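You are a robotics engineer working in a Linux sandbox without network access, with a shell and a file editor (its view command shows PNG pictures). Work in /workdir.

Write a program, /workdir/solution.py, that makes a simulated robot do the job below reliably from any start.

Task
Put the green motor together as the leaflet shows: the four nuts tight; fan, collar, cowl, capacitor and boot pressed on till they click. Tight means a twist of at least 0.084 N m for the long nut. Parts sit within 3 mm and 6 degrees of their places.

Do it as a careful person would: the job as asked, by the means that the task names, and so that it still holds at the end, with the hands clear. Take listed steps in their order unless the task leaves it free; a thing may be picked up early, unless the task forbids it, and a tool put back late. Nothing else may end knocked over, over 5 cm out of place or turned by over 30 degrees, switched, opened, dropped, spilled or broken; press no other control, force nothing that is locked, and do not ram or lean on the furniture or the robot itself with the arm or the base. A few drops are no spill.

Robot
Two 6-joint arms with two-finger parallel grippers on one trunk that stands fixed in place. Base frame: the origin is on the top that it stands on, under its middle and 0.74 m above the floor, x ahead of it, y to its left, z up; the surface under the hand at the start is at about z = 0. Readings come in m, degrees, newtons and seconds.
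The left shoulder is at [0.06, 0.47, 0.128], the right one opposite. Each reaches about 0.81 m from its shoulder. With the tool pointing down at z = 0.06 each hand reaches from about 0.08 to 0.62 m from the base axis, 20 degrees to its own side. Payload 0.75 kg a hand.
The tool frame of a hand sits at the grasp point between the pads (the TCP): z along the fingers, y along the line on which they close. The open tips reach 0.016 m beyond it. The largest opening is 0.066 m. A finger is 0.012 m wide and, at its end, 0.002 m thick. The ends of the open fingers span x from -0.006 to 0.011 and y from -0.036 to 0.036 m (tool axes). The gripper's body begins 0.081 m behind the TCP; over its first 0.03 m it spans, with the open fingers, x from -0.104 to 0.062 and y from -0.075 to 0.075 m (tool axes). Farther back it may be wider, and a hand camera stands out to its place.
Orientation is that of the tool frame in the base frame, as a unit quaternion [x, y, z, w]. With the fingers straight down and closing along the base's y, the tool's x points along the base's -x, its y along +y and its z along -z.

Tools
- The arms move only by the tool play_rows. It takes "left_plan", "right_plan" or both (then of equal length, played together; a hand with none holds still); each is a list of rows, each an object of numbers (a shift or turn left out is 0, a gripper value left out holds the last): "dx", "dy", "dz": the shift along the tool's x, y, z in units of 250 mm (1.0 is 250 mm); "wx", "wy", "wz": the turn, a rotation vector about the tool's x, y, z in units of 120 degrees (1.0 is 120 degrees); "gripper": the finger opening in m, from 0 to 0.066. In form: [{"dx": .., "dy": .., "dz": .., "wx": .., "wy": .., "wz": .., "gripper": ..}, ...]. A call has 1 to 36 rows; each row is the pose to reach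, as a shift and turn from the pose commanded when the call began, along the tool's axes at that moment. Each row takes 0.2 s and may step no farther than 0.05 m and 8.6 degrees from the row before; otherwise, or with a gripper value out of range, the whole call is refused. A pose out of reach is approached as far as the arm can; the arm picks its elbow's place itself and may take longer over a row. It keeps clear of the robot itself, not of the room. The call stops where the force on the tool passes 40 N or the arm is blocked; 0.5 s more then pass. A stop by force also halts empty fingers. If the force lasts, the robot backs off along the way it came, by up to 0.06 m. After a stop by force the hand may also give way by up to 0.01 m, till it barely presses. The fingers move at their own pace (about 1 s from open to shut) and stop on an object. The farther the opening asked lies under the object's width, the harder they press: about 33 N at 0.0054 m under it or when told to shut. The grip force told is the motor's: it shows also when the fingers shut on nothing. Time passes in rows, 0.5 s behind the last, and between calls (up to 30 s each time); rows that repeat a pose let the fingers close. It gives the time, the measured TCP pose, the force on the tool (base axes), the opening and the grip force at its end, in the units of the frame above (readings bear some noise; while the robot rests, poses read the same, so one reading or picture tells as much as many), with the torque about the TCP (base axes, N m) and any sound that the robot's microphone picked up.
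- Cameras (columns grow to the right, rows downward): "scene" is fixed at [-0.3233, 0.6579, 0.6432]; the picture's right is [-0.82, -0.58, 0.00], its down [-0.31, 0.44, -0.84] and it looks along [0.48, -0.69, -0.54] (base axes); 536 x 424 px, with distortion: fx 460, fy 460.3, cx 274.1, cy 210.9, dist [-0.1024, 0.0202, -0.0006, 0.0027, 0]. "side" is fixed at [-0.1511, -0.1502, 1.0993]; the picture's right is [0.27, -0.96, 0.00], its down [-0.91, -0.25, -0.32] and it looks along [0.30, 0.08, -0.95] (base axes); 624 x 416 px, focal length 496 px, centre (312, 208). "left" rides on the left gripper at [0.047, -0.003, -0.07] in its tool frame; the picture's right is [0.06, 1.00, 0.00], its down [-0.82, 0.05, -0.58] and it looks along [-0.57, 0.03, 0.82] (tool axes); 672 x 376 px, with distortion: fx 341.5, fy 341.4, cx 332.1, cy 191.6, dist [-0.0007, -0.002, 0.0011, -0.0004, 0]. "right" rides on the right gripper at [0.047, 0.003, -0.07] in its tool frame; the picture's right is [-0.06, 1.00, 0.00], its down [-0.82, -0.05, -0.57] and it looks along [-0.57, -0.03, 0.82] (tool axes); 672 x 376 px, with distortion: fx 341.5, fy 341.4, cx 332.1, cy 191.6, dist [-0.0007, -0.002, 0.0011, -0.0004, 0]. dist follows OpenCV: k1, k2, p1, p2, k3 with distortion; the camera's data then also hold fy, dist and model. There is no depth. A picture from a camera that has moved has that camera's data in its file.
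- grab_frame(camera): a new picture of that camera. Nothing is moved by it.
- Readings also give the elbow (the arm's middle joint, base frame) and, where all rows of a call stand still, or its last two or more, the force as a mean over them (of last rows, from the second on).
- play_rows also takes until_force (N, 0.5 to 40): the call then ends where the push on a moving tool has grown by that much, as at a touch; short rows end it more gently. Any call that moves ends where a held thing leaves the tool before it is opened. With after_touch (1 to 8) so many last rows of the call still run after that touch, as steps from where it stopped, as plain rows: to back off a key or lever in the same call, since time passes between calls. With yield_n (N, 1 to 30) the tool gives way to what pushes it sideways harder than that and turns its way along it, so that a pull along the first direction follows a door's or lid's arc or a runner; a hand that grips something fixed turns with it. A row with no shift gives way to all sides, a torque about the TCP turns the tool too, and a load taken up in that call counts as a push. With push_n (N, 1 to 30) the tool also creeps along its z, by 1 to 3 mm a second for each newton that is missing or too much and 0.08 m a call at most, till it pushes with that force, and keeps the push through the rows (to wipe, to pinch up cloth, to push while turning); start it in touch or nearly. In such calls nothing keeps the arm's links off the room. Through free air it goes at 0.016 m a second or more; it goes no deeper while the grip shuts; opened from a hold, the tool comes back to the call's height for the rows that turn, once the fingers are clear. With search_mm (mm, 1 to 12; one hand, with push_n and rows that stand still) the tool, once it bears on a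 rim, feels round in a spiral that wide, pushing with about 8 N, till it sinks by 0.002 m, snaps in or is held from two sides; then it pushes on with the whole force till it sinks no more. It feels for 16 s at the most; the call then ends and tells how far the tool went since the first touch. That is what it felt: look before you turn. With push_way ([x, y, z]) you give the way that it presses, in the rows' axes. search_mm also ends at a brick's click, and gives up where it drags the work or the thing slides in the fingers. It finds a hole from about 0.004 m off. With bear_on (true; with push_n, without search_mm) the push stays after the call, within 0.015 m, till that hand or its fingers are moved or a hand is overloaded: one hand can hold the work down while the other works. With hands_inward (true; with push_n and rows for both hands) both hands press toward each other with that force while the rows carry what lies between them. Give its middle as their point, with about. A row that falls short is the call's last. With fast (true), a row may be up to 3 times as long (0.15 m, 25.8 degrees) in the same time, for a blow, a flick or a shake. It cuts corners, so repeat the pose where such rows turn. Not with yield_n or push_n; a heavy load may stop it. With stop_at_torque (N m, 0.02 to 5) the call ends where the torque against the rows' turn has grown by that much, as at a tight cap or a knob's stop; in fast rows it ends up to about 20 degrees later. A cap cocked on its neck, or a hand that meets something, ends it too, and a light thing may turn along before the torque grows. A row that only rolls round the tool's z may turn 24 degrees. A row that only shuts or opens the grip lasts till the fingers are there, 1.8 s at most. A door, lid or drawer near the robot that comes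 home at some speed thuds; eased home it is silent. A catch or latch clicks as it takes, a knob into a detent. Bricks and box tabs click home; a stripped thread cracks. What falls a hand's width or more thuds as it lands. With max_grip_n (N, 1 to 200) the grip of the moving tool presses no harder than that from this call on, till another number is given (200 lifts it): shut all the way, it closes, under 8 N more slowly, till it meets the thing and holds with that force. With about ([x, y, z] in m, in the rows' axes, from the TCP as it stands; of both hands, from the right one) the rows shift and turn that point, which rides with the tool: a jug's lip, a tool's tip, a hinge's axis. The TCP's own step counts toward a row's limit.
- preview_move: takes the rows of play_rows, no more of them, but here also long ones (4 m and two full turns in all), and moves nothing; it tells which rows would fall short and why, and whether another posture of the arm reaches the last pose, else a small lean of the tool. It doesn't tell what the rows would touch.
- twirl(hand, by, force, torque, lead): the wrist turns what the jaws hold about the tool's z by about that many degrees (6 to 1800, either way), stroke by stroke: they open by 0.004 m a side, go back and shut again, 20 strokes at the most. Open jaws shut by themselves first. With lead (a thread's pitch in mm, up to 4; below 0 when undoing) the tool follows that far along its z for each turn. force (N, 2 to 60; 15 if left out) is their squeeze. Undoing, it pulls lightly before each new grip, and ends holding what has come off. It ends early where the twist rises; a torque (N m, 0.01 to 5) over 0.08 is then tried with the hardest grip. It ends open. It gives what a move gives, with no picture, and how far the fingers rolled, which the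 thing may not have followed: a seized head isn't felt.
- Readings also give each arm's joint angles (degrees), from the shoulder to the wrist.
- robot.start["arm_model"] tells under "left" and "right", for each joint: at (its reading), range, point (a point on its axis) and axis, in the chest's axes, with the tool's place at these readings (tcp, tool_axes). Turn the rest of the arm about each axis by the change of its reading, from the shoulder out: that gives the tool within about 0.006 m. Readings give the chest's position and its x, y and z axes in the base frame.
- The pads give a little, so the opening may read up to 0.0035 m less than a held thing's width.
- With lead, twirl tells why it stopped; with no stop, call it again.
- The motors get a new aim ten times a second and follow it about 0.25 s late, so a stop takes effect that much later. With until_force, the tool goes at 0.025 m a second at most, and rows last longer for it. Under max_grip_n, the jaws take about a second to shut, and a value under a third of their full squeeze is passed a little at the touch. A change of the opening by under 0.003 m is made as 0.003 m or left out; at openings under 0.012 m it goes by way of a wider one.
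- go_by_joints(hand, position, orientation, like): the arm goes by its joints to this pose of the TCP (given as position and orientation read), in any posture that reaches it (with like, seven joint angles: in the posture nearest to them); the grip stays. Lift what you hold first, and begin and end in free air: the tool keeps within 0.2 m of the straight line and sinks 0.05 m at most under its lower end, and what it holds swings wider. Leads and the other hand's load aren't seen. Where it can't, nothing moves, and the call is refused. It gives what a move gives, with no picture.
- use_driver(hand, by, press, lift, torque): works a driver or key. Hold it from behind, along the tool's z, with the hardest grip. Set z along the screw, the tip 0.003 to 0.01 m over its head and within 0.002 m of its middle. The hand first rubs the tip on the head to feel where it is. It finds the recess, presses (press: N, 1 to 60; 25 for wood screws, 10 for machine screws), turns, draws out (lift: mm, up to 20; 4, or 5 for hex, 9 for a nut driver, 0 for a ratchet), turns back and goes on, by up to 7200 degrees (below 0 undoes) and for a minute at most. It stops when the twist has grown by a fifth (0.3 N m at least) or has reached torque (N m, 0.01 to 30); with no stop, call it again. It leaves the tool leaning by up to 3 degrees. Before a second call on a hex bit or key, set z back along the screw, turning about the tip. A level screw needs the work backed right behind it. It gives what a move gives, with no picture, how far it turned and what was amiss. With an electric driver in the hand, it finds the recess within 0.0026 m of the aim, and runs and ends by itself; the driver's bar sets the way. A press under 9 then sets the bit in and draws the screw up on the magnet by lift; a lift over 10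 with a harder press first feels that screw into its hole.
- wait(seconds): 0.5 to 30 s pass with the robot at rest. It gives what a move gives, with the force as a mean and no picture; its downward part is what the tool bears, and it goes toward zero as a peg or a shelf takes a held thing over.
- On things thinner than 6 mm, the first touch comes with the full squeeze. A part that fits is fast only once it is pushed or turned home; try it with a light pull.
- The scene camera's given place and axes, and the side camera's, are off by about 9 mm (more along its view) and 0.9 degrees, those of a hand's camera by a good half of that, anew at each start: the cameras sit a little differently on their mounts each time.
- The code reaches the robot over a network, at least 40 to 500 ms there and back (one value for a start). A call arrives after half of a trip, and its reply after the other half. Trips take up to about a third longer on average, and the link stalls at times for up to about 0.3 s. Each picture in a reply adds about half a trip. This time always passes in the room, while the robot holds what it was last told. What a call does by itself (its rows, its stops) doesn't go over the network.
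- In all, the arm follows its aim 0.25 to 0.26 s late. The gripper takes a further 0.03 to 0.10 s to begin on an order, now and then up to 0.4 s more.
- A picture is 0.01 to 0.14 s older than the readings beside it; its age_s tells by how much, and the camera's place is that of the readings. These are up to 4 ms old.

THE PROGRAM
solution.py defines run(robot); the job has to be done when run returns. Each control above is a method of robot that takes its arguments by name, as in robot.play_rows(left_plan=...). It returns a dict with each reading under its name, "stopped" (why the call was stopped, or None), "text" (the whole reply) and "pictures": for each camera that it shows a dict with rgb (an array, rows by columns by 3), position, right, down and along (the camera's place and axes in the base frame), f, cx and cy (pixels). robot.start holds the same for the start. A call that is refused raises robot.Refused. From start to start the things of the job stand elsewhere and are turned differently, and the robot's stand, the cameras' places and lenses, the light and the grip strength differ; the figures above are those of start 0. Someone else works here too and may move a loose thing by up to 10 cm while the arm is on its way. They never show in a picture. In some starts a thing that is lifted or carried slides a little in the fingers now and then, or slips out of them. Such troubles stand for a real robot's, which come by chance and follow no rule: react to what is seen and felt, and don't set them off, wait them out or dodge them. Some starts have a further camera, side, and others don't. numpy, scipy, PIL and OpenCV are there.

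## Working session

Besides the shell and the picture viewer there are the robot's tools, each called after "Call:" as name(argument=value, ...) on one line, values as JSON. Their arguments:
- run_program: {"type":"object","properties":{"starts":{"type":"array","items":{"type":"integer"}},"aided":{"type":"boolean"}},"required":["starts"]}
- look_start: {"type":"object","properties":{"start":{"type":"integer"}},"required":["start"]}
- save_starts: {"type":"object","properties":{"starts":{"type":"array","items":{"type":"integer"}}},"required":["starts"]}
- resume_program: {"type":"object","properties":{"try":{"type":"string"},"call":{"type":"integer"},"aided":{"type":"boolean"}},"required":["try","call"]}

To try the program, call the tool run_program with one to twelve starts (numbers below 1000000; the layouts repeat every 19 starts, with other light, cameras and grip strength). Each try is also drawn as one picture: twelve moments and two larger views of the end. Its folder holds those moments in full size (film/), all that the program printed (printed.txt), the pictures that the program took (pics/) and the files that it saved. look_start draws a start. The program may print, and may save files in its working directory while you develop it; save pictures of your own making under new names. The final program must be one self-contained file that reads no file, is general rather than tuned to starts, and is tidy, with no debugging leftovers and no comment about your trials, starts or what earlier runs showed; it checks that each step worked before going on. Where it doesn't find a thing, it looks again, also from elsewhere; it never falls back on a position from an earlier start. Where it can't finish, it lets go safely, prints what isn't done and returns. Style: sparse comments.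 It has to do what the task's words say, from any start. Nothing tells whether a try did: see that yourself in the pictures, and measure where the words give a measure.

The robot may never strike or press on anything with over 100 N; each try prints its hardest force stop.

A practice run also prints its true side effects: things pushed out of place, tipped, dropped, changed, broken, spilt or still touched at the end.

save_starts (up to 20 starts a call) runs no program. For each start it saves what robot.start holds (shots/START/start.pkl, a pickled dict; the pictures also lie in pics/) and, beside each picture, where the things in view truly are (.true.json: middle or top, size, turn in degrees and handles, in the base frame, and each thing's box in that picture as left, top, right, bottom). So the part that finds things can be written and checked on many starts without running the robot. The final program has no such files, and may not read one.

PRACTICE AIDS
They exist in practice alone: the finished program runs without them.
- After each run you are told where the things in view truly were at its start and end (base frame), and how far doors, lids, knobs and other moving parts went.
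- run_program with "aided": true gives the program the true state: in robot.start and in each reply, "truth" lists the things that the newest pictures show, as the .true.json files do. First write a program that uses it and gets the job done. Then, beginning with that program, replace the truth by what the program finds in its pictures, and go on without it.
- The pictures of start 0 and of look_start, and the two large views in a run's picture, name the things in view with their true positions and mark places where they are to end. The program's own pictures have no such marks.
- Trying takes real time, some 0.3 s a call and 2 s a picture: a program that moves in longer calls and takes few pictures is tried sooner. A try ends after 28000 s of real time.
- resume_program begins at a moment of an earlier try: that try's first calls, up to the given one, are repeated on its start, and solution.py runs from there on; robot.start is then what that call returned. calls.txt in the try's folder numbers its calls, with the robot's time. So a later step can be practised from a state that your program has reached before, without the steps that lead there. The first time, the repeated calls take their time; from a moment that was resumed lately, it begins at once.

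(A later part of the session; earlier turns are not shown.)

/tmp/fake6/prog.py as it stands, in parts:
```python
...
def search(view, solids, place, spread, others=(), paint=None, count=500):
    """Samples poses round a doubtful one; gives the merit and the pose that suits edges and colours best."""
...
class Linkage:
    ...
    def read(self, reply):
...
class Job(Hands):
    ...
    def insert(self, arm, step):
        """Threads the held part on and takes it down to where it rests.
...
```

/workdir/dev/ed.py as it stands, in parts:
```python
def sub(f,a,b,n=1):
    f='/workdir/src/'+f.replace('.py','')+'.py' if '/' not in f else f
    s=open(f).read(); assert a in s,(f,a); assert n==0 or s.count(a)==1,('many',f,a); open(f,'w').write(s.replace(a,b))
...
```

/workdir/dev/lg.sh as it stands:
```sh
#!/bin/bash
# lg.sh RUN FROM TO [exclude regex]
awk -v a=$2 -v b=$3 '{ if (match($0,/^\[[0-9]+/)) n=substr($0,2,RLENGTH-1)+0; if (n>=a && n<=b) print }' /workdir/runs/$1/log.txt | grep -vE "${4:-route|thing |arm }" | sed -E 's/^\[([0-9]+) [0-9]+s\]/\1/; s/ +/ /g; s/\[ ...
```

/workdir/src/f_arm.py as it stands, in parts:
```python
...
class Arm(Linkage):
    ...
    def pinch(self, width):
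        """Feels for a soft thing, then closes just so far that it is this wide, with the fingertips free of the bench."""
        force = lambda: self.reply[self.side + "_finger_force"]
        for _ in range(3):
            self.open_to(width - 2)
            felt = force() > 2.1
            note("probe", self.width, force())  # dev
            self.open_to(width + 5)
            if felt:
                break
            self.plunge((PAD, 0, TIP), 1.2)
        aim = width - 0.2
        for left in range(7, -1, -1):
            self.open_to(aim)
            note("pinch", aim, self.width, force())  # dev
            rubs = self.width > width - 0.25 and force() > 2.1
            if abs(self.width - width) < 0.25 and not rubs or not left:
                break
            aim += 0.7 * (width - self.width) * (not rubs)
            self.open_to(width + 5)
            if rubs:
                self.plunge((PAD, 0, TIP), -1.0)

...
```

```bash
cd /workdir; bash dev/lg.sh 032_start101 1040 1110 "settle|view|route|leeway" 170 | head -60; echo; bash dev/lg.sh 032_start101 455 560 "settle|view|route|leeway|feel|stroke" 170 | head -40
```

```text
1040 plan cowl right 0.91 [242.65 -360.45 -0.04] tilt 0.06 [32.97 -18.75 141.09 -0.13 57.35 0.28]
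1048 closed cowl 42.9 32.9 [3.32 0.54 69.19]
1050 feel cowl 0.5 0.74 0.8 [-0.24 -0.33 1. -0.23 0.08 -0.]
1050 deliver 0.34 40 [74.71 26.51 46.5 -0.03 106.8 4.97]
1052 feel cowl 0.5 0.38 0.77 [3.85 2.58 -1.86 1.27 -1.85 0.]
1052 feel cowl 1.2 0.41 0.78 [4.07 2.65 -2.08 1.2 -1.9 -0.02]
1052 feel cowl 3.5 0.43 0.82 [-2.44 -0.57 -2.34 -2.84 6.25 -0.13]
1052 feel cowl 2 0.4 0.87 [-4.23 -1.31 -2.18 -3.82 8.41 -0.07]
1052 feel cowl 1 0.41 0.78 [3.92 2.83 -2.07 1.37 -1.76 -0.01]
1052 feel cowl 2 0.36 0.82 [-4.31 -1.51 -3.06 -4.07 8.23 -0.22]
1052 feel cowl 2 0.49 0.71 [11.93 8.89 0.12 7.91 -11.4 -0.19]
1052 feel cowl 2 0.33 0.85 [-9.77 -5.68 -1.19 -9.68 18.39 -0.23]
1052 feel cowl 2 0.16 0.73 [42.22 22.14 29.61 29.04 -52.54 0.01]
1052 feel cowl 2 0.28 0.0 [-45.57 -25.1 52.21 -42.18 75.82 -0.35]
1052 feel cowl 2 0.25 0.95 [48.41 26.74 67.47 48.4 -86.7 -0.32]
1053 TROUBLE the cowl is not in the fingers as it should be 
1056 feel cowl 0.5 0.39 0.7 [2.54 1.17 -0.04 1.41 -1.09 0.]
1056 feel cowl 1.2 0.47 0.85 [3.43 2.21 -1.54 0.05 -1.25 0.02]
1056 feel cowl 3.5 0.5 0.82 [10.36 6.29 1.42 5.51 -9.87 -0.13]
1056 feel cowl 2 0.56 0.82 [9.44 6.46 1.58 5.77 -8.16 -0.18]
1056 feel cowl 1 0.58 0.81 [9.31 6.69 1.58 6.12 -8. -0.16]
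1057 set down 0 [75. 135.] 9.86 [88.27 52.32 37.84 2.52 80.44 168.51]
1059 feel cowl 0.5 0.6 0.71 [-0.12 -0.2 -0. -0.15 0.15 -0.04]
1059 feel cowl 1.2 0.58 0.69 [-0.12 -0.22 -0. -0.17 0.15 -0.32]
1059 feel cowl 3.5 0.59 0.7 [-0.11 -0.23 -0. -0.19 0.14 -0.47]
1059 feel cowl 2 0.59 0.7 [-0.14 -0.18 0.02 -0.12 0.17 0.1]
1059 feel cowl 1 0.59 0.71 [-0.12 -0.21 0. -0.16 0.16 -0.04]
1065 ===== cowl cpu 275 real 5037

456 plan nut left 4.09 [101.44 205.42 -0.03] tilt 0.05 [82.06 -0.89 134.64 0.01 46.5 -21.6]
464 closed nut 11.9 33.3 [1.02 -0.52 23.14]
466 deliver 3.66 140 [69.62 26.37 65.3 0.68 88.9 60.4]
467 reply play_rows {'stopped': 'stopped in row 14 (left hand): the held thing left the tool; the commanded pose is now the measured one', 'heard': 'thud'}
467 stopped left stopped in row 14 (left hand): the held thing left the tool; the commanded pose is now the measured one []
467 TROUBLE the nut has slipped out of the fingers 
472 ===== nut cpu 111 real 1453
474 plan nut left 4.48 [55.4 171.69 -0.01] tilt 0.04 [91.47 4.02 128.26 0.1 47.97 85.12]
482 closed nut 11.9 33.1 [0.17 0.5 22.5]
484 deliver 3.6 20 [69.62 26.02 65.99 0.72 88.14 60.46]
504 ===== gate nut cpu 142 real 1658
505 gate 125.5 foot 126.84 off [0.58 -1.63 -0.] [-1. 4.1 7.]
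506 wiggled 0.5 [231.58 16.87 147.84] [-0.7 -0.7 11.4]
507 wiggled 0.75 [231.92 15.58 147.96] [-0.8 1.9 6.]
508 wiggled 1.0 [232.37 14.62 148.01] [-0.7 -1.9 9.8]
514 ===== gate nut cpu 143 real 1732
515 gate 125.5 foot 121.15 off [-0.67 0.33 0.] [-2.1 4.1 3.4]
516 ===== screw cpu 144 real 1744
551 reply play_rows {'stopped': 'stopped in row 5 (left hand): the torque grew by the amount asked; the commanded pose is now the measured one'}
551 stopped left stopped in row 5 (left hand): the torque grew by the amount asked; the commanded pose is now the measured one []
553 tighten 0.17 -57.6 12.2
554 tighten 0.21 -59.5 12.5
555 tighten 0.23 -61.0 12.5
560 checked nut 0.86 1.0 [0.09 0.17 -0.09 -0.5 0.49 -98.88]
560 ===== nut cpu 150 real 2074
```

```bash
cd /workdir; bash dev/lg.sh 032_start106 195 250 "settle|view|route|leeway" 170 | head -40; echo;  bash dev/lg.sh 032_start108 478 530 "settle|view|route|leeway" 170 | head -50
```

```text
199 closed slinger 28.5 32.8 [3.06 -1.19 18.36]
201 feel slinger 0.5 0.97 1.0 [0.83 -0.21 0.68 -0.04 -0.04 0.03]
201 deliver 2.47 330 [81.66 30.51 48.88 -0.25 100.48 1.43]
203 feel slinger 0.5 0.96 1.0 [-0.02 0.04 0.02 0.03 0.11 0.]
206 feel slinger 0.5 0.96 1.0 [-0.01 0.01 0.02 0.05 0.03 -0.]
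210 feel slinger 0.5 0.9 1.0 [-0.01 -0. -0.01 -0.48 -0.31 0.]
210 ===== gate slinger cpu 66 real 774
211 gate 179.0 foot 172.33 off [0.39 -1.16 0.36] [0.3 1.8 -0.5]
212 feel slinger 0.5 0.91 1.0 [-0.06 0.07 0.2 0.51 0.55 0.]
213 near 112.01 [-0.2 -4.6 -0.2]
214 TROUBLE the slinger has slipped out of the fingers 
219 ===== slinger cpu 67 real 833
221 checked slinger 0.87 1.0 [-0.03 -0.25 0.7 0.19 0.29 -30.26]
221 ===== bearing cpu 68 real 844
237 plan bearing left 3.38 [-66.29 141.65 0.01] tilt 9.99 [111.26 7.25 125.41 -0.71 37.43 2.46]
245 closed bearing 24.6 33.1 [4.31 -0.05 18.51]
247 feel bearing 0.5 0.78 1.0 [0.07 -0.19 0.51 -0.33 0.16 0.02]
247 deliver 2.96 30 [81.9 21.52 63.82 -0.75 85.05 1.94]
249 feel bearing 0.5 0.85 1.0 [0.01 -0.11 -0.17 -0.03 0.08 0.03]

480 probe 17.7 5.2
482 pinch 19.15 18.0 4.2
484 pinch 20.1 20.1 0.0
486 pinch 19.57 20.1 0.1
488 pinch 19.05 19.4 0.0
488 closed dust seal 19.4 0.0 [1.27 1.45 16.33]
490 feel dust seal 0.5 0.09 0.09 [-0.31 -0.28 -0.47 -0.27 0.02 0.06]
490 feel dust seal 1.2 0.12 0.2 [-0.69 -3.37 -4.66 -3.43 0.62 0.33]
490 feel dust seal 3.5 0.81 0.64 [0.02 -0.22 -35.6 -0.37 0.11 -0.36]
490 feel dust seal 2 0.23 0.36 [-1.47 -6.64 -9.18 2.07 -0.35 0.35]
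490 feel dust seal 1 0.1 0.2 [-0.38 -1.58 -3.66 -1.06 0.11 -0.25]
490 feel dust seal 2 0.35 0.57 [-1.74 -11.74 -8.65 -16.8 2.37 -1.48]
490 feel dust seal 2 0.15 0.42 [-0.29 -8.07 8.28 40.75 -5.95 -5.19]
490 feel dust seal 2 0.19 0.74 [-1.54 -13.7 -11.79 -62.69 8.86 -4.14]
490 feel dust seal 2 0.29 0.6 [-0.86 -6.51 1. 53.96 -8.67 -1.2]
490 feel dust seal 2 0.19 0.74 [-3.6 -16.45 -7.5 -74.23 15.3 3.09]
490 feel dust seal 2 0.21 0.75 [0.21 -7.09 1.85 90.59 -11.67 -5.58]
491 TROUBLE the dust seal has slipped out of the fingers 
496 ===== dust seal cpu 121 real 3345
503 plan dust seal right 3.74 [110.57 -263.14 -0.] tilt 0.0 [75.7 -9.97 145.8 -0.14 44.09 26.01]
511 reply play_rows {'stopped': 'stopped in row 1 (right hand): the held thing left the tool; the commanded pose is now the measured one'}
511 stopped right stopped in row 1 (right hand): the held thing left the tool; the commanded pose is now the measured one []
511 probe 16.3 1.6
514 reply play_rows {'stopped': 'stopped in row 1 (right hand): the held thing left the tool; the commanded pose is now the measured one'}
514 stopped right stopped in row 1 (right hand): the held thing left the tool; the commanded pose is now the measured one []
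514 probe 16.0 2.5
516 pinch 19.15 19.0 1.1
518 pinch 19.4 19.4 1.2
518 closed dust seal 19.4 1.2 [2.72 0.01 17.11]
520 feel dust seal 0.5 0.77 1.0 [0.16 -0.29 -0.61 -0.25 0.29 -0.02]
520 deliver 2.84 30 [79.92 20.78 64.14 -0.25 94.96 -1.14]
522 feel dust seal 0.5 0.75 1.0 [0.09 0.09 -0.28 0.27 -0.23 0.]
525 feel dust seal 0.5 0.72 1.0 [0.01 -0.02 -0.18 -0.09 0.08 -0.]
525 feel dust seal 1.2 0.71 1.0 [0.05 0.01 -0.28 -0.08 0.09 -0.03]
525 feel dust seal 3.5 0.72 1.0 [0.03 0.01 -0.24 -0.05 0.08 -0.04]
525 feel dust seal 2 0.72 1.0 [0.03 0. -0.24 -0.06 0.09 0.]
525 feel dust seal 1 0.73 1.0 [0.03 0.01 -0.23 -0.02 0.04 -0.]
```

```bash
cd /workdir; cat > /tmp/s.py <<'EOF'
import glob,re
for d in sorted(glob.glob('runs/03[0-9]*')+glob.glob('runs/02[4-9]*')):
    try: L=open(d+'/log.txt').read().splitlines()
    except OSError: continue
    for i,l in enumerate(L):
        if 'closed dust seal' in l:
            pre=[re.sub(r'\[.*?\] ','',x,1) for x in L[max(0,i-14):i] if re.search(r'\] (probe|pinch)',x)]
            out=[]
            for x in L[i+1:i+400]:
                t=re.sub(r'\[.*?\] ','',x,1)
                if t.startswith('TROUBLE'): out.append('!'+t[8:40]); break
                if t.startswith('gate 179'): out.append('gate%s'%t.split()[3])
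                if t.startswith('checked dust'): out.append('z%s'%re.findall(r'-?[\d.]+',t.split('[')[1])[2])
                if t.startswith('===== spacer'): break
            print(d[5:], ' '.join(l.split()[5:7]), '|', ' '.join(out), '|', '; '.join(pre).replace('pinch ','').replace('probe','P'))
EOF
python /tmp/s.py | cut -c1-190
```

```text
024_start45 19.2 1.1 | gate174.46 z1.06 | 18.95 17.7 3.4; 20.11 19.8 0.1; 19.79 19.8 0.0; 19.48 19.8 0.1; 19.16 19.2 1.1
024_start46 19.4 0.8 | gate173.84 z46.32 z0.08 | 18.95 18.0 3.7; 19.9 19.8 0.3; 19.58 19.8 0.3; 19.27 19.1 1.1; 19.44 19.4 0.8
024_start47 19.2 0.0 | !the dust seal cannot be brought  | 18.95 19.2 0.0
024_start47 19.2 1.5 | gate173.32 z46.08 z0.18 | 18.95 18.8 1.0; 19.34 19.2 1.5
024_start48 19.2 0.7 | gate173.47 z0.62 | 18.95 19.2 0.7
024_start49 19.2 0.9 | gate174.32 z47.02 z-0.26 | 18.95 18.9 0.4; 19.27 19.2 0.9
024_start50 19.2 0.1 | !the dust seal cannot be brought  | 18.95 19.2 0.1
024_start51 19.4 0.6 | gate171.87 z0.1 | 18.95 19.0 0.7; 19.2 19.4 0.6
024_start52 19.5 1.3 | gate174.51 z0.45 | 18.95 18.9 0.6; 19.27 19.5 1.3
024_start53 19.2 0.9 | gate174.01 !the dust seal has slipped out of | 18.95 19.2 0.9
024_start54 19.2 0.0 | gate175.12 z0.13 | 18.95 19.2 0.0
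024_start55 19.4 0.5 | gate171.54 z0.05 | 18.95 19.0 1.2; 19.2 19.4 0.5
030_start56 19.5 0.8 | gate174.83 z0.19 | P 17.9 3.0; 19.15 19.5 0.8
030_start57 19.2 1.7 | gate174.94 z0.51 | P 17.7 3.0; 19.15 19.2 1.7
030_start58 19.5 1.0 | gate173.05 z-0.36 | P 18.6 4.8; 19.15 19.5 1.0
030_start59 19.5 0.7 | gate174.98 z45.05 z-0.01 | P 17.9 4.9; 19.15 19.1 1.1; 19.33 19.5 0.7
030_start60 19.4 0.9 | gate175.66 z46.87 z-0.05 | P 18.1 3.1; 19.15 19.4 0.9
030_start61 19.4 0.8 | gate175.82 z46.35 z-0.04 | P 18.0 3.2; 19.15 19.4 0.8
030_start62 19.6 0.7 | gate173.5 !the dust seal is not on its plac | P 15.4 25.4; 19.15 19.1 0.6; 19.33 19.6 0.7
030_start63 19.2 0.7 | gate173.38 z0.64 | P 17.8 4.8; 19.15 19.2 0.7
030_start64 19.5 0.7 | gate172.21 z0.72 | P 18.2 3.5; 19.15 19.5 0.7
030_start66 19.4 0.8 | gate174.94 z-0.23 | P 13.9 21.7; 19.15 19.4 0.8
030_start69 19.5 0.6 | gate172.37 z48.84 !no free way for the right hand  | P 18.2 3.5; 19.15 19.5 0.6
030_start72 19.2 1.8 | gate173.75 z0.05 | P 18.1 3.7; 19.15 18.1 3.7; 20.03 20.0 1.0; 19.57 20.4 1.4; 18.84 17.8 4.6; 19.92 20.0 0.7; 19.47 20.0 1.2; 19.01 19.2 1.8
031_start62 19.6 0.1 | !the dust seal has slipped out of | P 17.2 3.7; 19.15 19.6 0.1
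031_start62 19.6 0.2 | gate173.79 z48.14 z-0.12 | P 17.6 0.5; P 17.2 0.5; P 17.4 0.0; 19.15 19.6 0.2
031_start72 19.2 0.1 | !the dust seal has slipped out of | P 18.1 3.9; 19.15 19.2 0.1
031_start72 19.2 1.4 | gate173.59 z0.4 | P 18.1 2.9; 19.15 19.2 1.4
031_start73 19.5 0.4 | gate175.66 z46.48 z-0.65 | P 17.4 4.0; 19.15 19.5 0.4
031_start74 19.2 0.7 | gate172.59 z0.13 | P 17.9 3.1; 19.15 19.2 0.7
031_start75 19.4 0.5 | gate175.03 z44.75 z-0.34 | P 17.6 3.7; 19.15 17.6 3.6; 20.38 20.9 0.1; 19.29 19.1 1.2; 19.47 19.4 0.5
031_start76 19.6 1.2 | gate174.76 z-0.31 | P 18.0 3.5; 19.15 19.6 1.2
031_start77 19.2 0.8 | gate174.79 z48.23 z-0.61 | P 18.2 3.8; 19.15 19.2 0.8
031_start78 19.4 0.8 | gate172.78 z0.16 | P 17.9 4.4; 19.15 19.4 0.8
031_start79 19.6 1.0 | gate172.96 z0.01 | P 17.5 4.1; 19.15 19.0 0.0; 19.4 19.6 1.0
031_start80 19.2 1.1 | gate175.66 z44.48 z0.55 | P 16.8 0.3; P 14.0 21.6; 19.15 19.2 1.1
031_start81 19.5 0.7 | gate174.24 z0.01 | P 18.2 3.8; 19.15 19.1 1.2; 19.33 19.5 0.7
031_start82 19.6 0.8 | !the dust seal has slipped out of | P 18.6 5.2; 19.15 19.6 0.8
031_start82 19.3 0.6 | gate172.69 z48.44 z0.74 | P 18.2 4.1; 19.15 19.3 0.6
032_start100 19.4 0.5 | gate174.3 z46.43 z-0.29 | P 17.9 3.6; 19.15 19.4 0.5
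032_start101 19.5 1.0 | gate175.27 z0.39 | P 17.5 1.9; P 17.5 4.4; 19.15 18.2 3.8; 19.96 20.1 0.0; 19.43 19.1 0.9; 19.61 19.5 1.0
032_start102 19.5 1.6 | gate172.86 z44.54 z0.17 | P 17.5 4.4; 19.15 17.9 3.5; 20.17 19.9 0.3; 19.78 19.9 0.1; 19.39 19.9 0.1; 19.01 19.1 1.2; 19.19 19.5 1.6
032_start103 19.4 1.4 | gate173.59 z0.27 | P 17.7 5.3; 19.15 18.0 4.4; 20.1 20.1 0.1; 19.57 20.1 0.1; 19.05 19.4 1.4
032_start104 19.2 0.5 | gate172.48 z-0.33 | P 17.4 3.8; 19.15 17.8 3.7; 20.24 20.6 0.1; 19.36 19.7 0.1; 19.12 19.0 0.9; 19.36 19.2 0.5
032_start105 19.3 0.9 | gate174.57 gate172.32 z1.1 | P 17.4 5.2; 19.15 17.8 3.5; 20.24 19.9 0.1; 19.85 19.9 0.3; 19.46 19.3 0.9
032_start106 19.2 0.7 | gate175.47 z48.17 z0.31 | P 17.4 4.1; 19.15 17.7 3.9; 20.31 20.7 0.0; 19.36 19.8 0.1; 19.05 19.2 0.7
032_start107 19.2 0.5 | gate175.22 z52.98 z0.03 | P 18.0 3.3; 19.15 19.2 0.5
032_start108 19.4 0.0 | !the dust seal has slipped out of | P 17.7 5.2; 19.15 18.0 4.2; 20.1 20.1 0.0; 19.57 20.1 0.1; 19.05 19.4 0.0
032_start108 19.4 1.2 | gate176.62 z-0.06 | P 16.3 1.6; P 16.0 2.5; 19.15 19.0 1.1; 19.4 19.4 1.2
032_start109 19.5 0.9 | gate173.34 z-0.1 | P 17.9 3.9; 19.15 19.5 0.9
032_start110 19.4 1.0 | gate174.17 z50.85 z0.06 | P 17.7 0.1; P 17.5 4.8; 19.15 17.9 3.9; 20.17 19.9 0.2; 19.78 19.9 0.1; 19.39 19.4 1.0
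032_start111 19.4 1.1 | gate174.53 z0.05 | P 17.9 3.6; 19.15 19.4 1.1/tmp/s.py:7: DeprecationWarning: 'count' is passed as positional argument
  pre=[re.sub(r'\[.*?\] ','',x,1) for x in L[max(0,i-14):i] if re.search(r'\] (probe|pinch)',x)]
/tmp/s.py:10: DeprecationWarning: 'count' is passed as positional argument
  t=re.sub(r'\[.*?\] ','',x,1)
```

```bash
cd /workdir; grep -h "TROUBLE" runs/*/log.txt | sed 's/.*TROUBLE //' | sort | uniq -c | sort -rn | head -50; grep -l "stand up" runs/*/log.txt | tr '\n' ' '; echo; grep -H "rotor has slipped\|stand up rotor" runs/*/log.txt | cut -c1-200; ls dev
```

```text
     25 the slinger is out of reach 
     20 the right hand was stopped on its way 
     20 the fingers missed the dust seal
     14 the cowl was not where it had been 
     12 the slinger was not where it had been 
     11 the nut is out of reach 
     11 the nut has slipped out of the fingers 
      9 the dust seal has slipped out of the fingers 
      8 the cowl was not found 
      7 the spacer was not where it had been 
      7 the nut was not found 
      7 the left hand was stopped on its way 
      6 the rotor was not found 
      6 the cowl has slipped out of the fingers 
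      5 the nut was not where it had been 
      5 the capacitor was not found 
      4 the rotor was not where it had been 
      4 the right hand was stopped on its way
      4 the fan was not found 
      4 the dust seal was not found
      4 the boot was not where it had been 
      4 the boot was not found
      4 no rotor
      3 the spacer was not found 
      3 the slinger is out of reach
      3 the slinger has slipped out of the fingers 
      3 the hand did not get down to the slinger
      3 the end shield was not found 
      3 the dust seal was not where it had been 
      3 the capacitor was not where it had been 
      3 the bearing is out of reach 
      3 no free way for the right hand 
      2 the slinger was not found 
      2 the nut was not found
      2 the fan does not go home 
      2 the end shield was not where it had been 
      2 the end shield has slipped out of the fingers 
      2 the dust seal was not found 
      2 the dust seal is not on its place
      2 the dust seal has slipped out of the fingers
      2 the dust seal cannot be brought to its place 
      2 the dust seal cannot be brought to its place
      2 the cowl has slipped out of the fingers
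      2 the boot was not found 
      2 inverting the right hand was stopped on its way 
      2 inverting the cowl was not where it had been 
      2 inverting no way to upend 
      1 the spacer was not where it had been
      1 the spacer has slipped out of the fingers 
      1 the spacer has slipped out of the fingers
runs/019_start9/log.txt runs/021_start13/log.txt runs/021_start15/log.txt runs/021_start16/log.txt runs/021_start17/log.txt runs/021_start18/log.txt runs/021_start19/log.txt runs/021_start21/log.txt runs/021_start22/log.txt runs/021_start23/log.txt runs/022_start33/log.txt runs/023_start38/log.txt runs/023_start39/log.txt runs/023_start40/log.txt runs/023_start41/log.txt runs/023_start42/log.txt runs/023_start43/log.txt runs/024_start53/log.txt runs/030_start72/log.txt runs/032_start110/log.txt 
at.py
ba.py
ba004.pkl
ba2.py
build.py
calls.py
cam.py
crop.py
crops.py
data.py
drops.py
e1.py
e10.py
e2.py
e3.py
e4.py
e5.py
e6.py
e7.py
e8.py
e9.py
ed.py
fake.py
fing.py
fing2.py
harvest.py
jlog.py
k1.py
k2.py
kfit.py
kin.py
lagfit.py
lg.sh
lib.py
lib0.py
lines.py
load.py
mon.sh
mont.py
obs.py
ortho.py
oz.py
p1.py
p2.py
p6.py
p7.py
refine.py
replay.py
s1.py
s2.py
s3.py
s4.py
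s5.py
shape.py
slides.py
slips.py
sm.py
sp1.py
sp2.py
sp3.py
stiff.py
t.py
tab.py
tracks.pkl
tri.py
x1.py
x2.py
x3.py
x4.py
x5.py
x6.py
x7.py
x8.py
zoom.py
```

```bash
cd /workdir; for d in runs/0{1,2,3}*; do [ -f $d/log.txt ] && awk -v d=$d '/\] closed /{n++; c=$0} /held thing left/ && /\] stopped/{s=$0} /TROUBLE.*slipped/{split(c,a," "); split($0,b," "); print d, "lift#" n, a[1], a[2], "->", b[1], b[2], b[5], b[6]}' $d/log.txt; done | tail -50
```

```text
runs/016_start0 lift#5 [312 419s] -> [315 424s] cowl has
runs/016_start0 lift#9 [432 576s] -> [449 598s] boot has
runs/017_start0 lift#2 [189 282s] -> [192 288s] spacer has
runs/017_start0 lift#7 [381 477s] -> [384 483s] cowl has
runs/018_start0 lift#13 [560 1173s] -> [575 1200s] dust seal
runs/018_start3 lift#11 [474 1055s] -> [501 1104s] dust seal
runs/019_start12 lift#2 [63 127s] -> [66 132s] slinger has
runs/019_start5 lift#7 [346 572s] -> [347 573s] nut has
runs/021_start16 lift#8 [215 337s] -> [216 338s] dust seal
runs/021_start18 lift#12 [254 392s] -> [255 393s] dust seal
runs/021_start20 lift#9 [203 337s] -> [204 339s] dust seal
runs/021_start22 lift#12 [295 453s] -> [298 458s] the boot
runs/021_start22 lift#21 [485 708s] -> [489 713s] the end
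runs/022_start29 lift#12 [829 1061s] -> [832 1065s] spacer has
runs/022_start29 lift#16 [1064 1286s] -> [1065 1287s] cowl has
runs/022_start31 lift#13 [702 1262s] -> [705 1267s] cowl has
runs/022_start31 lift#14 [720 1291s] -> [723 1295s] cowl has
runs/022_start33 lift#9 [466 807s] -> [469 815s] nut has
runs/022_start34 lift#17 [1500 1634s] -> [1503 1640s] cowl has
runs/022_start37 lift#9 [500 925s] -> [520 951s] dust seal
runs/023_start41 lift#1 [40 109s] -> [43 115s] the capacitor
runs/024_start46 lift#2 [84 215s] -> [87 223s] slinger has
runs/024_start46 lift#15 [798 1318s] -> [799 1321s] cowl has
runs/024_start52 lift#4 [182 270s] -> [183 271s] end shield
runs/024_start53 lift#10 [1056 1083s] -> [1059 1089s] nut has
runs/024_start53 lift#15 [1627 1532s] -> [1644 1561s] dust seal
runs/030_start60 lift#5 [244 314s] -> [247 320s] nut has
runs/030_start62 lift#8 [414 820s] -> [417 826s] nut has
runs/030_start63 lift#7 [442 724s] -> [445 730s] nut has
runs/030_start72 lift#8 [455 894s] -> [465 905s] nut has
runs/031_start62 lift#5 [229 342s] -> [235 362s] dust seal
runs/031_start72 lift#4 [157 313s] -> [160 319s] end shield
runs/031_start72 lift#6 [224 430s] -> [229 443s] dust seal
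runs/031_start82 lift#5 [782 490s] -> [785 499s] dust seal
runs/032_start101 lift#6 [464 428s] -> [467 434s] nut has
runs/032_start103 lift#3 [117 223s] -> [120 229s] bearing has
runs/032_start104 lift#6 [275 567s] -> [276 569s] nut has
runs/032_start105 lift#5 [298 454s] -> [301 460s] nut has
runs/032_start105 lift#16 [905 1521s] -> [908 1527s] cowl has
runs/032_start106 lift#2 [199 187s] -> [214 211s] slinger has
runs/032_start106 lift#11 [822 1195s] -> [825 1199s] fan has
runs/032_start108 lift#9 [488 1015s] -> [491 1021s] dust seal
runs/032_start110 lift#6 [277 448s] -> [280 455s] nut has
```

```bash
cd /workdir; cat > /tmp/e.py <<'EOF'
import sys; sys.path.insert(0, 'dev')
from ed import *
sub('f_arm', '''            rubs = self.width > width - 0.25 and force() > 2.1
            if abs(self.width - width) < 0.25 and not rubs or not left:
                break
''', '''            rubs, there = self.width > width - 0.25 and force() > 2.1, abs(self.width - width) < 0.25
            if there and not rubs and force() > 0.15 or not left:
                break
            width -= 0.25 * (there and not rubs)
''')
EOF
python /tmp/e.py; grep -v "# dev$" src/a_base.py; grep -v "# dev$" src/b_shapes.py
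```

```text
"""Puts the green motor together with two arms and their hand cameras.

Lengths are in mm and angles in degrees; poses are 4 x 4 matrices in the base frame.
"""
import copy
import heapq
import itertools
import re
from contextlib import contextmanager, suppress
from functools import lru_cache

import cv2
import numpy as np
from scipy.spatial import ConvexHull, cKDTree
from scipy.spatial.transform import Rotation

cv2.setNumThreads(1)
norm = np.linalg.norm
UP = np.array([0.0, 0.0, 1.0])
SIDES = ("left", "right")


class Trouble(Exception):
    """A step that could not be done."""


# ---------------------------------------------------------------- geometry

def unit(v):
    v = np.asarray(v, float)
    return v / np.maximum(norm(v, axis=-1, keepdims=True), 1e-12)


def turn(vector):
    return cv2.Rodrigues(np.radians(np.asarray(vector, float)))[0]


def turn_of(matrix):
    return np.degrees(Rotation.from_matrix(matrix).as_rotvec())


def rx(angle):
    c, s = np.cos(np.radians(angle)), np.sin(np.radians(angle))
    return np.array([[1, 0, 0], [0, c, -s], [0, s, c]])


def ry(angle):
    c, s = np.cos(np.radians(angle)), np.sin(np.radians(angle))
    return np.array([[c, 0, s], [0, 1, 0], [-s, 0, c]])


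def rz(angle):
    c, s = np.cos(np.radians(angle)), np.sin(np.radians(angle))
    return np.array([[c, -s, 0], [s, c, 0], [0, 0, 1]])


def pose(place=(0, 0, 0), axes=None):
    matrix = np.eye(4)
    matrix[:3, 3] = place
    if axes is not None:
        matrix[:3, :3] = axes
    return matrix


def inverse(matrix):
    return pose(-matrix[:3, :3].T @ matrix[:3, 3], matrix[:3, :3].T)


def carry(matrix, points):
    return np.asarray(points, float) @ matrix[:3, :3].T + matrix[:3, 3]


def shifted(matrix, by):
    return pose(matrix[:3, 3] + by, matrix[:3, :3])


def nudged(matrix, step):
    """The pose after a shift and a turn, both in its own axes."""
    return matrix @ pose(step[:3], turn(step[3:]))


def step_between(start, end):
    relative = inverse(start) @ end
    return np.r_[relative[:3, 3], turn_of(relative[:3, :3])]


def cross_matrix(v):
    return np.array([[0, -v[2], v[1]], [v[2], 0, -v[0]], [-v[1], v[0], 0]])


def transfer(matrix):
    """Maps a small step in a frame's axes to the same motion in its parent's axes."""
    axes = matrix[:3, :3]
    out = np.zeros((6, 6))
    out[:3, :3] = out[3:, 3:] = axes
    out[:3, 3:] = np.radians(cross_matrix(matrix[:3, 3]) @ axes)
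    return out


def heading(v):
    return np.degrees(np.arctan2(v[1], v[0]))


def wrap(angle, period=360.0):
    return (angle + period / 2) % period - period / 2


def lean_of(matrix):
    return np.degrees(np.arccos(np.clip(matrix[2, 2], -1, 1)))


def around(radius, angles, z=0.0):
    a = np.radians(np.asarray(angles, float))
    return np.stack([radius * np.cos(a), radius * np.sin(a), z + 0 * a], -1)


# ---------------------------------------------------------------- kinematics

UPPER_ARM = np.array([59.55, 0.0, 300.0])
FOREARM = 300.0
HAND = 199.7
LIMITS = np.array([[-175, 175], [-104, 70], [2, 178], [-175, 175], [-105, 126], [-175, 175.0]])
TOOL_AXES = np.array([[0.0, 0, 1], [0, 1, 0], [-1, 0, 0]])
DOWN = np.diag([-1.0, 1.0, -1.0])


class Chain:
    """The joints of one arm."""

    def __init__(self, shoulder, mirrored):
        self.base = pose(shoulder)
        self.sign = -1.0 if mirrored else 1.0

    @property
    def shoulder(self):
        return self.base[:3, 3]

    def frames(self, q):
        m = self.sign
        waist = self.base[:3, :3] @ rz(m * q[0])
        elbow = self.shoulder + waist @ ry(q[1]) @ UPPER_ARM
        forearm = waist @ ry(q[1] + q[2] - 90)
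        wrist = elbow + FOREARM * forearm[:, 0]
        hand = forearm @ rx(m * q[3]) @ ry(q[4])
        tool = pose(wrist + HAND * hand[:, 0], hand @ rx(m * q[5]) @ TOOL_AXES)
        points = np.array([self.shoulder, self.shoulder, elbow, wrist, wrist, wrist])
        axes = np.array([m * waist[:, 2], waist[:, 1], waist[:, 1], m * forearm[:, 0], hand[:, 1], m * hand[:, 0]])
        return tool, points, axes

    def tool(self, q):
        return self.frames(q)[0]

    def jacobian(self, q):
        """Shift and turn of the tool, in base axes, for one degree of each joint."""
        tool, points, axes = self.frames(q)
        return np.hstack([np.radians(np.cross(axes, tool[:3, 3] - points)), axes]).T

    def moments(self, q, load=0.0):
        """What gravity asks of each joint, in N m, with that many kg in the hand."""
        tool, points, axes = self.frames(q)
        out = np.zeros(6)
        for mass, place, count in ((0.9, points[2], 2), (1.1, points[3], 3), (0.5 + load, tool[:3, 3], 6)):
            lever = place - points[:count]
            out[:count] += 9.81e-3 * mass * (lever[:, 0] * axes[:count, 1] - lever[:, 1] * axes[:count, 0])
        return out

    def joints(self, tool):
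        """Elbow-up joint angles for a pose; beyond its reach the arm is just stretched."""
        tool = inverse(self.base) @ tool
        wrist = tool[:3, 3] - HAND * tool[:3, 2]
        upper = norm(UPPER_ARM)
        span = np.clip(norm(wrist), 20.0, upper + FOREARM - 1e-6)
        rise = np.degrees(np.arctan2(wrist[2], norm(wrist[:2])))
        a = np.degrees(np.arccos((upper ** 2 + span ** 2 - FOREARM ** 2) / (2 * upper * span)))
        b = np.degrees(np.arccos((FOREARM ** 2 + span ** 2 - upper ** 2) / (2 * FOREARM * span)))
        waist = heading(wrist)
        lift = 90 - rise - a - heading(UPPER_ARM[[2, 0]])
        rest = (rz(waist) @ ry(b - rise)).T @ tool[:3, :3] @ TOOL_AXES.T
        bend = np.degrees(np.arccos(np.clip(rest[0, 0], -1, 1)))
        twist = heading([-rest[2, 0], rest[1, 0]])
        roll = heading([rest[0, 2], rest[0, 1]])
        m = self.sign
        return np.array([m * waist, lift, b - rise - lift + 90, m * twist, bend, m * roll])


# ---------------------------------------------------------------- shapes

class Lathe:
    """A turned solid. The profile runs from below outward, up and back inward.

    Corners that carry a third value show as a line even where they are no outline.
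    """

    def __init__(self, *profile, at=(0, 0), seen=True):
        self.at = np.array([at[0], at[1], 0.0])
        self.corners = np.array([p[:2] for p in profile], float)
        self.sharp = np.array([len(p) > 2 for p in profile])
        self.runs = np.roll(self.corners, -1, 0) - self.corners
        self.normals = unit(self.runs[:, ::-1] * [1, -1])
        self.hull = np.vstack([around(r, range(0, 360, 15), z) for r, z in self.corners]) + self.at
        self.seen = seen

    def lines(self, eye, gap):
        """Points, tangents and outward directions of what the eye would see as lines."""
        eye = eye - self.at
        found = []
        for i, (r, z) in enumerate(self.corners):
            before, after = self.normals[i - 1], self.normals[i]
            if r > 0:
                angles = np.linspace(0, 360, int(np.clip(2 * np.pi * r / gap, 14, 90)), endpoint=False)
                out = around(1, angles)
                facing = [n[0] * (out @ eye - r) + n[1] * (eye[2] - z) > 0 for n in (before, after)]
                keep = facing[0] | facing[1] if self.sharp[i] else facing[0] ^ facing[1]
                middle = unit(before + after)
                found.append([(r * out + z * UP)[keep], around(1, angles + 90)[keep],
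                              (middle[0] * out + middle[1] * UP)[keep]])
            length = norm(self.runs[i])
            if after[0] > 0.2 and length > 1.2 * gap:
                cosine = (r - after[1] * (eye[2] - z) / after[0]) / max(norm(eye[:2]), 1e-6)
                if abs(cosine) < 1:
                    count = int(min(length / gap, 24))
                    along = self.corners[i] + np.outer((np.arange(count) + 0.5) / count, self.runs[i])
                    for way in (-1, 1):
                        out = around(1, heading(eye) + way * np.degrees(np.arccos(cosine)))
                        basis = np.array([out, UP])
                        found.append([along @ basis, np.tile(unit(self.runs[i]) @ basis, (count, 1)),
                                      np.tile(after @ basis, (count, 1))])
        points, tangents, outward = (np.vstack(column) for column in zip(*found))
        return points + self.at, tangents, outward

    def hides(self, points, eye):
        p, d = (points - self.at)[:, None], (eye - points)[:, None]
        (r, z), (dr, dz) = self.corners.T, self.runs.T
        dz = np.where(dz == 0, 1e-3, dz)
        u, v = (p[..., 2] - z) / dz, d[..., 2] / dz
        r0, r1 = r + u * dr, v * dr
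        a = (d[..., :2] ** 2).sum(-1) - r1 ** 2
        b = (d[..., :2] * p[..., :2]).sum(-1) - r0 * r1
        square = b * b - a * ((p[..., :2] ** 2).sum(-1) - r0 ** 2)
        hit = np.zeros(square.shape, bool)
        for way in (-1, 1):
            t = (way * np.sqrt(np.abs(square)) - b) / np.where(a == 0, 1e-9, a)
            hit |= (square > 0) & (t > 0) & (t < 1) & (np.abs(u + t * v - 0.5) <= 0.5)
        return hit.any(1)

    def skin(self, gap):
        rings = []
        for corner, run in zip(self.corners, self.runs):
            for share in np.linspace(0, 1, int(norm(run) / gap) + 1, endpoint=False):
                r, z = corner + share * run
                rings.append(around(r, np.linspace(0, 360, int(6.3 * r / gap) + 3, endpoint=False), z))
        return np.vstack(rings) + self.at


class Block:
    """A convex solid, given by its corners."""

    def __init__(self, corners, seen=True):
        hull = ConvexHull(np.asarray(corners, float))
        self.corners = hull.points[hull.vertices]
        self.faces = hull.points[hull.simplices]
        self.planes = np.unique(hull.equations.round(6), axis=0)
        share = np.linspace(0, 1, 12)[:, None, None, None]
        self.hull = (share * self.faces + (1 - share) * np.roll(self.faces, 1, 1)).reshape(-1, 3)
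        self.edges = []
        for i, neighbours in enumerate(hull.neighbors):
            for k, j in enumerate(neighbours):
                if j > i and hull.equations[i, :3] @ hull.equations[j, :3] < 0.999:
                    ends = hull.points[np.delete(hull.simplices[i], k)]
                    self.edges.append((ends, hull.equations[[i, j]]))
        self.seen = seen

    def lines(self, eye, gap):
        found = [[np.zeros((0, 3))] * 3]
        for (start, end), planes in self.edges:
            if (planes[:, :3] @ eye + planes[:, 3] > 0).any():
                count = int(min(norm(end - start) / gap, 24))
                share = (np.arange(count) + 1) / (count + 1)
                found.append([start + np.outer(share, end - start), np.tile(unit(end - start), (count, 1)),
                              np.tile(unit(planes[:, :3].sum(0)), (count, 1))])
        return tuple(np.vstack(column) for column in zip(*found))

    def hides(self, points, eye):
        height = points @ self.planes[:, :3].T + self.planes[:, 3]
        slope = (eye - points) @ self.planes[:, :3].T
        t = -height / np.where(slope == 0, 1e-9, slope)
        return np.where(slope < 0, t, 0).max(1).clip(0) < np.where(slope >= 0, t, 1).min(1).clip(None, 1)

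    def skin(self, gap):
        points = []
        for a, b, c in self.faces:
            count = int(max(norm(a - b), norm(b - c), norm(c - a)) / gap) + 1
            u, v = np.triu_indices(count + 1)
            points.append(a + np.outer(v / count, b - a) + np.outer(u / count, c - b))
        return np.vstack(points)

    def distance(self, points):
        return (self.planes[:, :3] @ points.T + self.planes[:, 3:]).max(0)


class Wire:
    """Straight lines that hide nothing."""
    seen = True

    def __init__(self, corners, pairs):
        share = np.linspace(0.08, 0.85, 12)
        self.points = np.vstack([corners[a] + np.outer(share, corners[b] - corners[a]) for a, b in pairs])
        self.tangents = np.repeat([unit(corners[b] - corners[a]) for a, b in pairs], len(share), 0)
        self.outward = unit(self.points - corners.mean(0))

    def lines(self, eye, gap):
        return self.points, self.tangents, self.outward

    def hides(self, points, eye):
        return np.zeros(len(points), bool)


class Turned:
    """A solid in another pose."""

    def __init__(self, solid, place):
        self.solid, self.place, self.back = solid, place, inverse(place)
        self.seen, self.hull = solid.seen, carry(place, solid.hull)

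    def lines(self, eye, gap):
        points, tangents, outward = self.solid.lines(carry(self.back, eye), gap)
        return carry(self.place, points), tangents @ self.back[:3, :3], outward @ self.back[:3, :3]

    def hides(self, points, eye):
        return self.solid.hides(carry(self.back, points), carry(self.back, eye))

    def skin(self, gap):
        return carry(self.place, self.solid.skin(gap))


def prism(corners, low, high, seen=True):
    return Block([(x, y, z) for x, y, *_ in corners for z in (low, high)], seen)


def box(half_x, half_y, low, high, seen=True):
    return prism([(a * half_x, b * half_y) for a in (-1, 1) for b in (-1, 1)], low, high, seen)


def outline(solids, eye, gap):
    """The lines of these solids that they do not hide themselves."""
    found = [s.lines(eye, gap) for s in solids if s.seen]
    points, tangents, outward = (np.vstack(column) for column in zip(*found))
    keep = ~hidden(solids, points + 0.15 * outward, eye)
    return points[keep], tangents[keep], outward[keep]


def hidden(solids, points, eye):
    out = np.zeros(len(points), bool)
    for solid in solids:
        out |= solid.hides(points, eye)
    return out


def cloud(solids, gap):
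    points = np.vstack([solid.skin(gap) for solid in solids])
    return points[np.unique(np.rint(points / (0.7 * gap)), axis=0, return_index=True)[1]]
```

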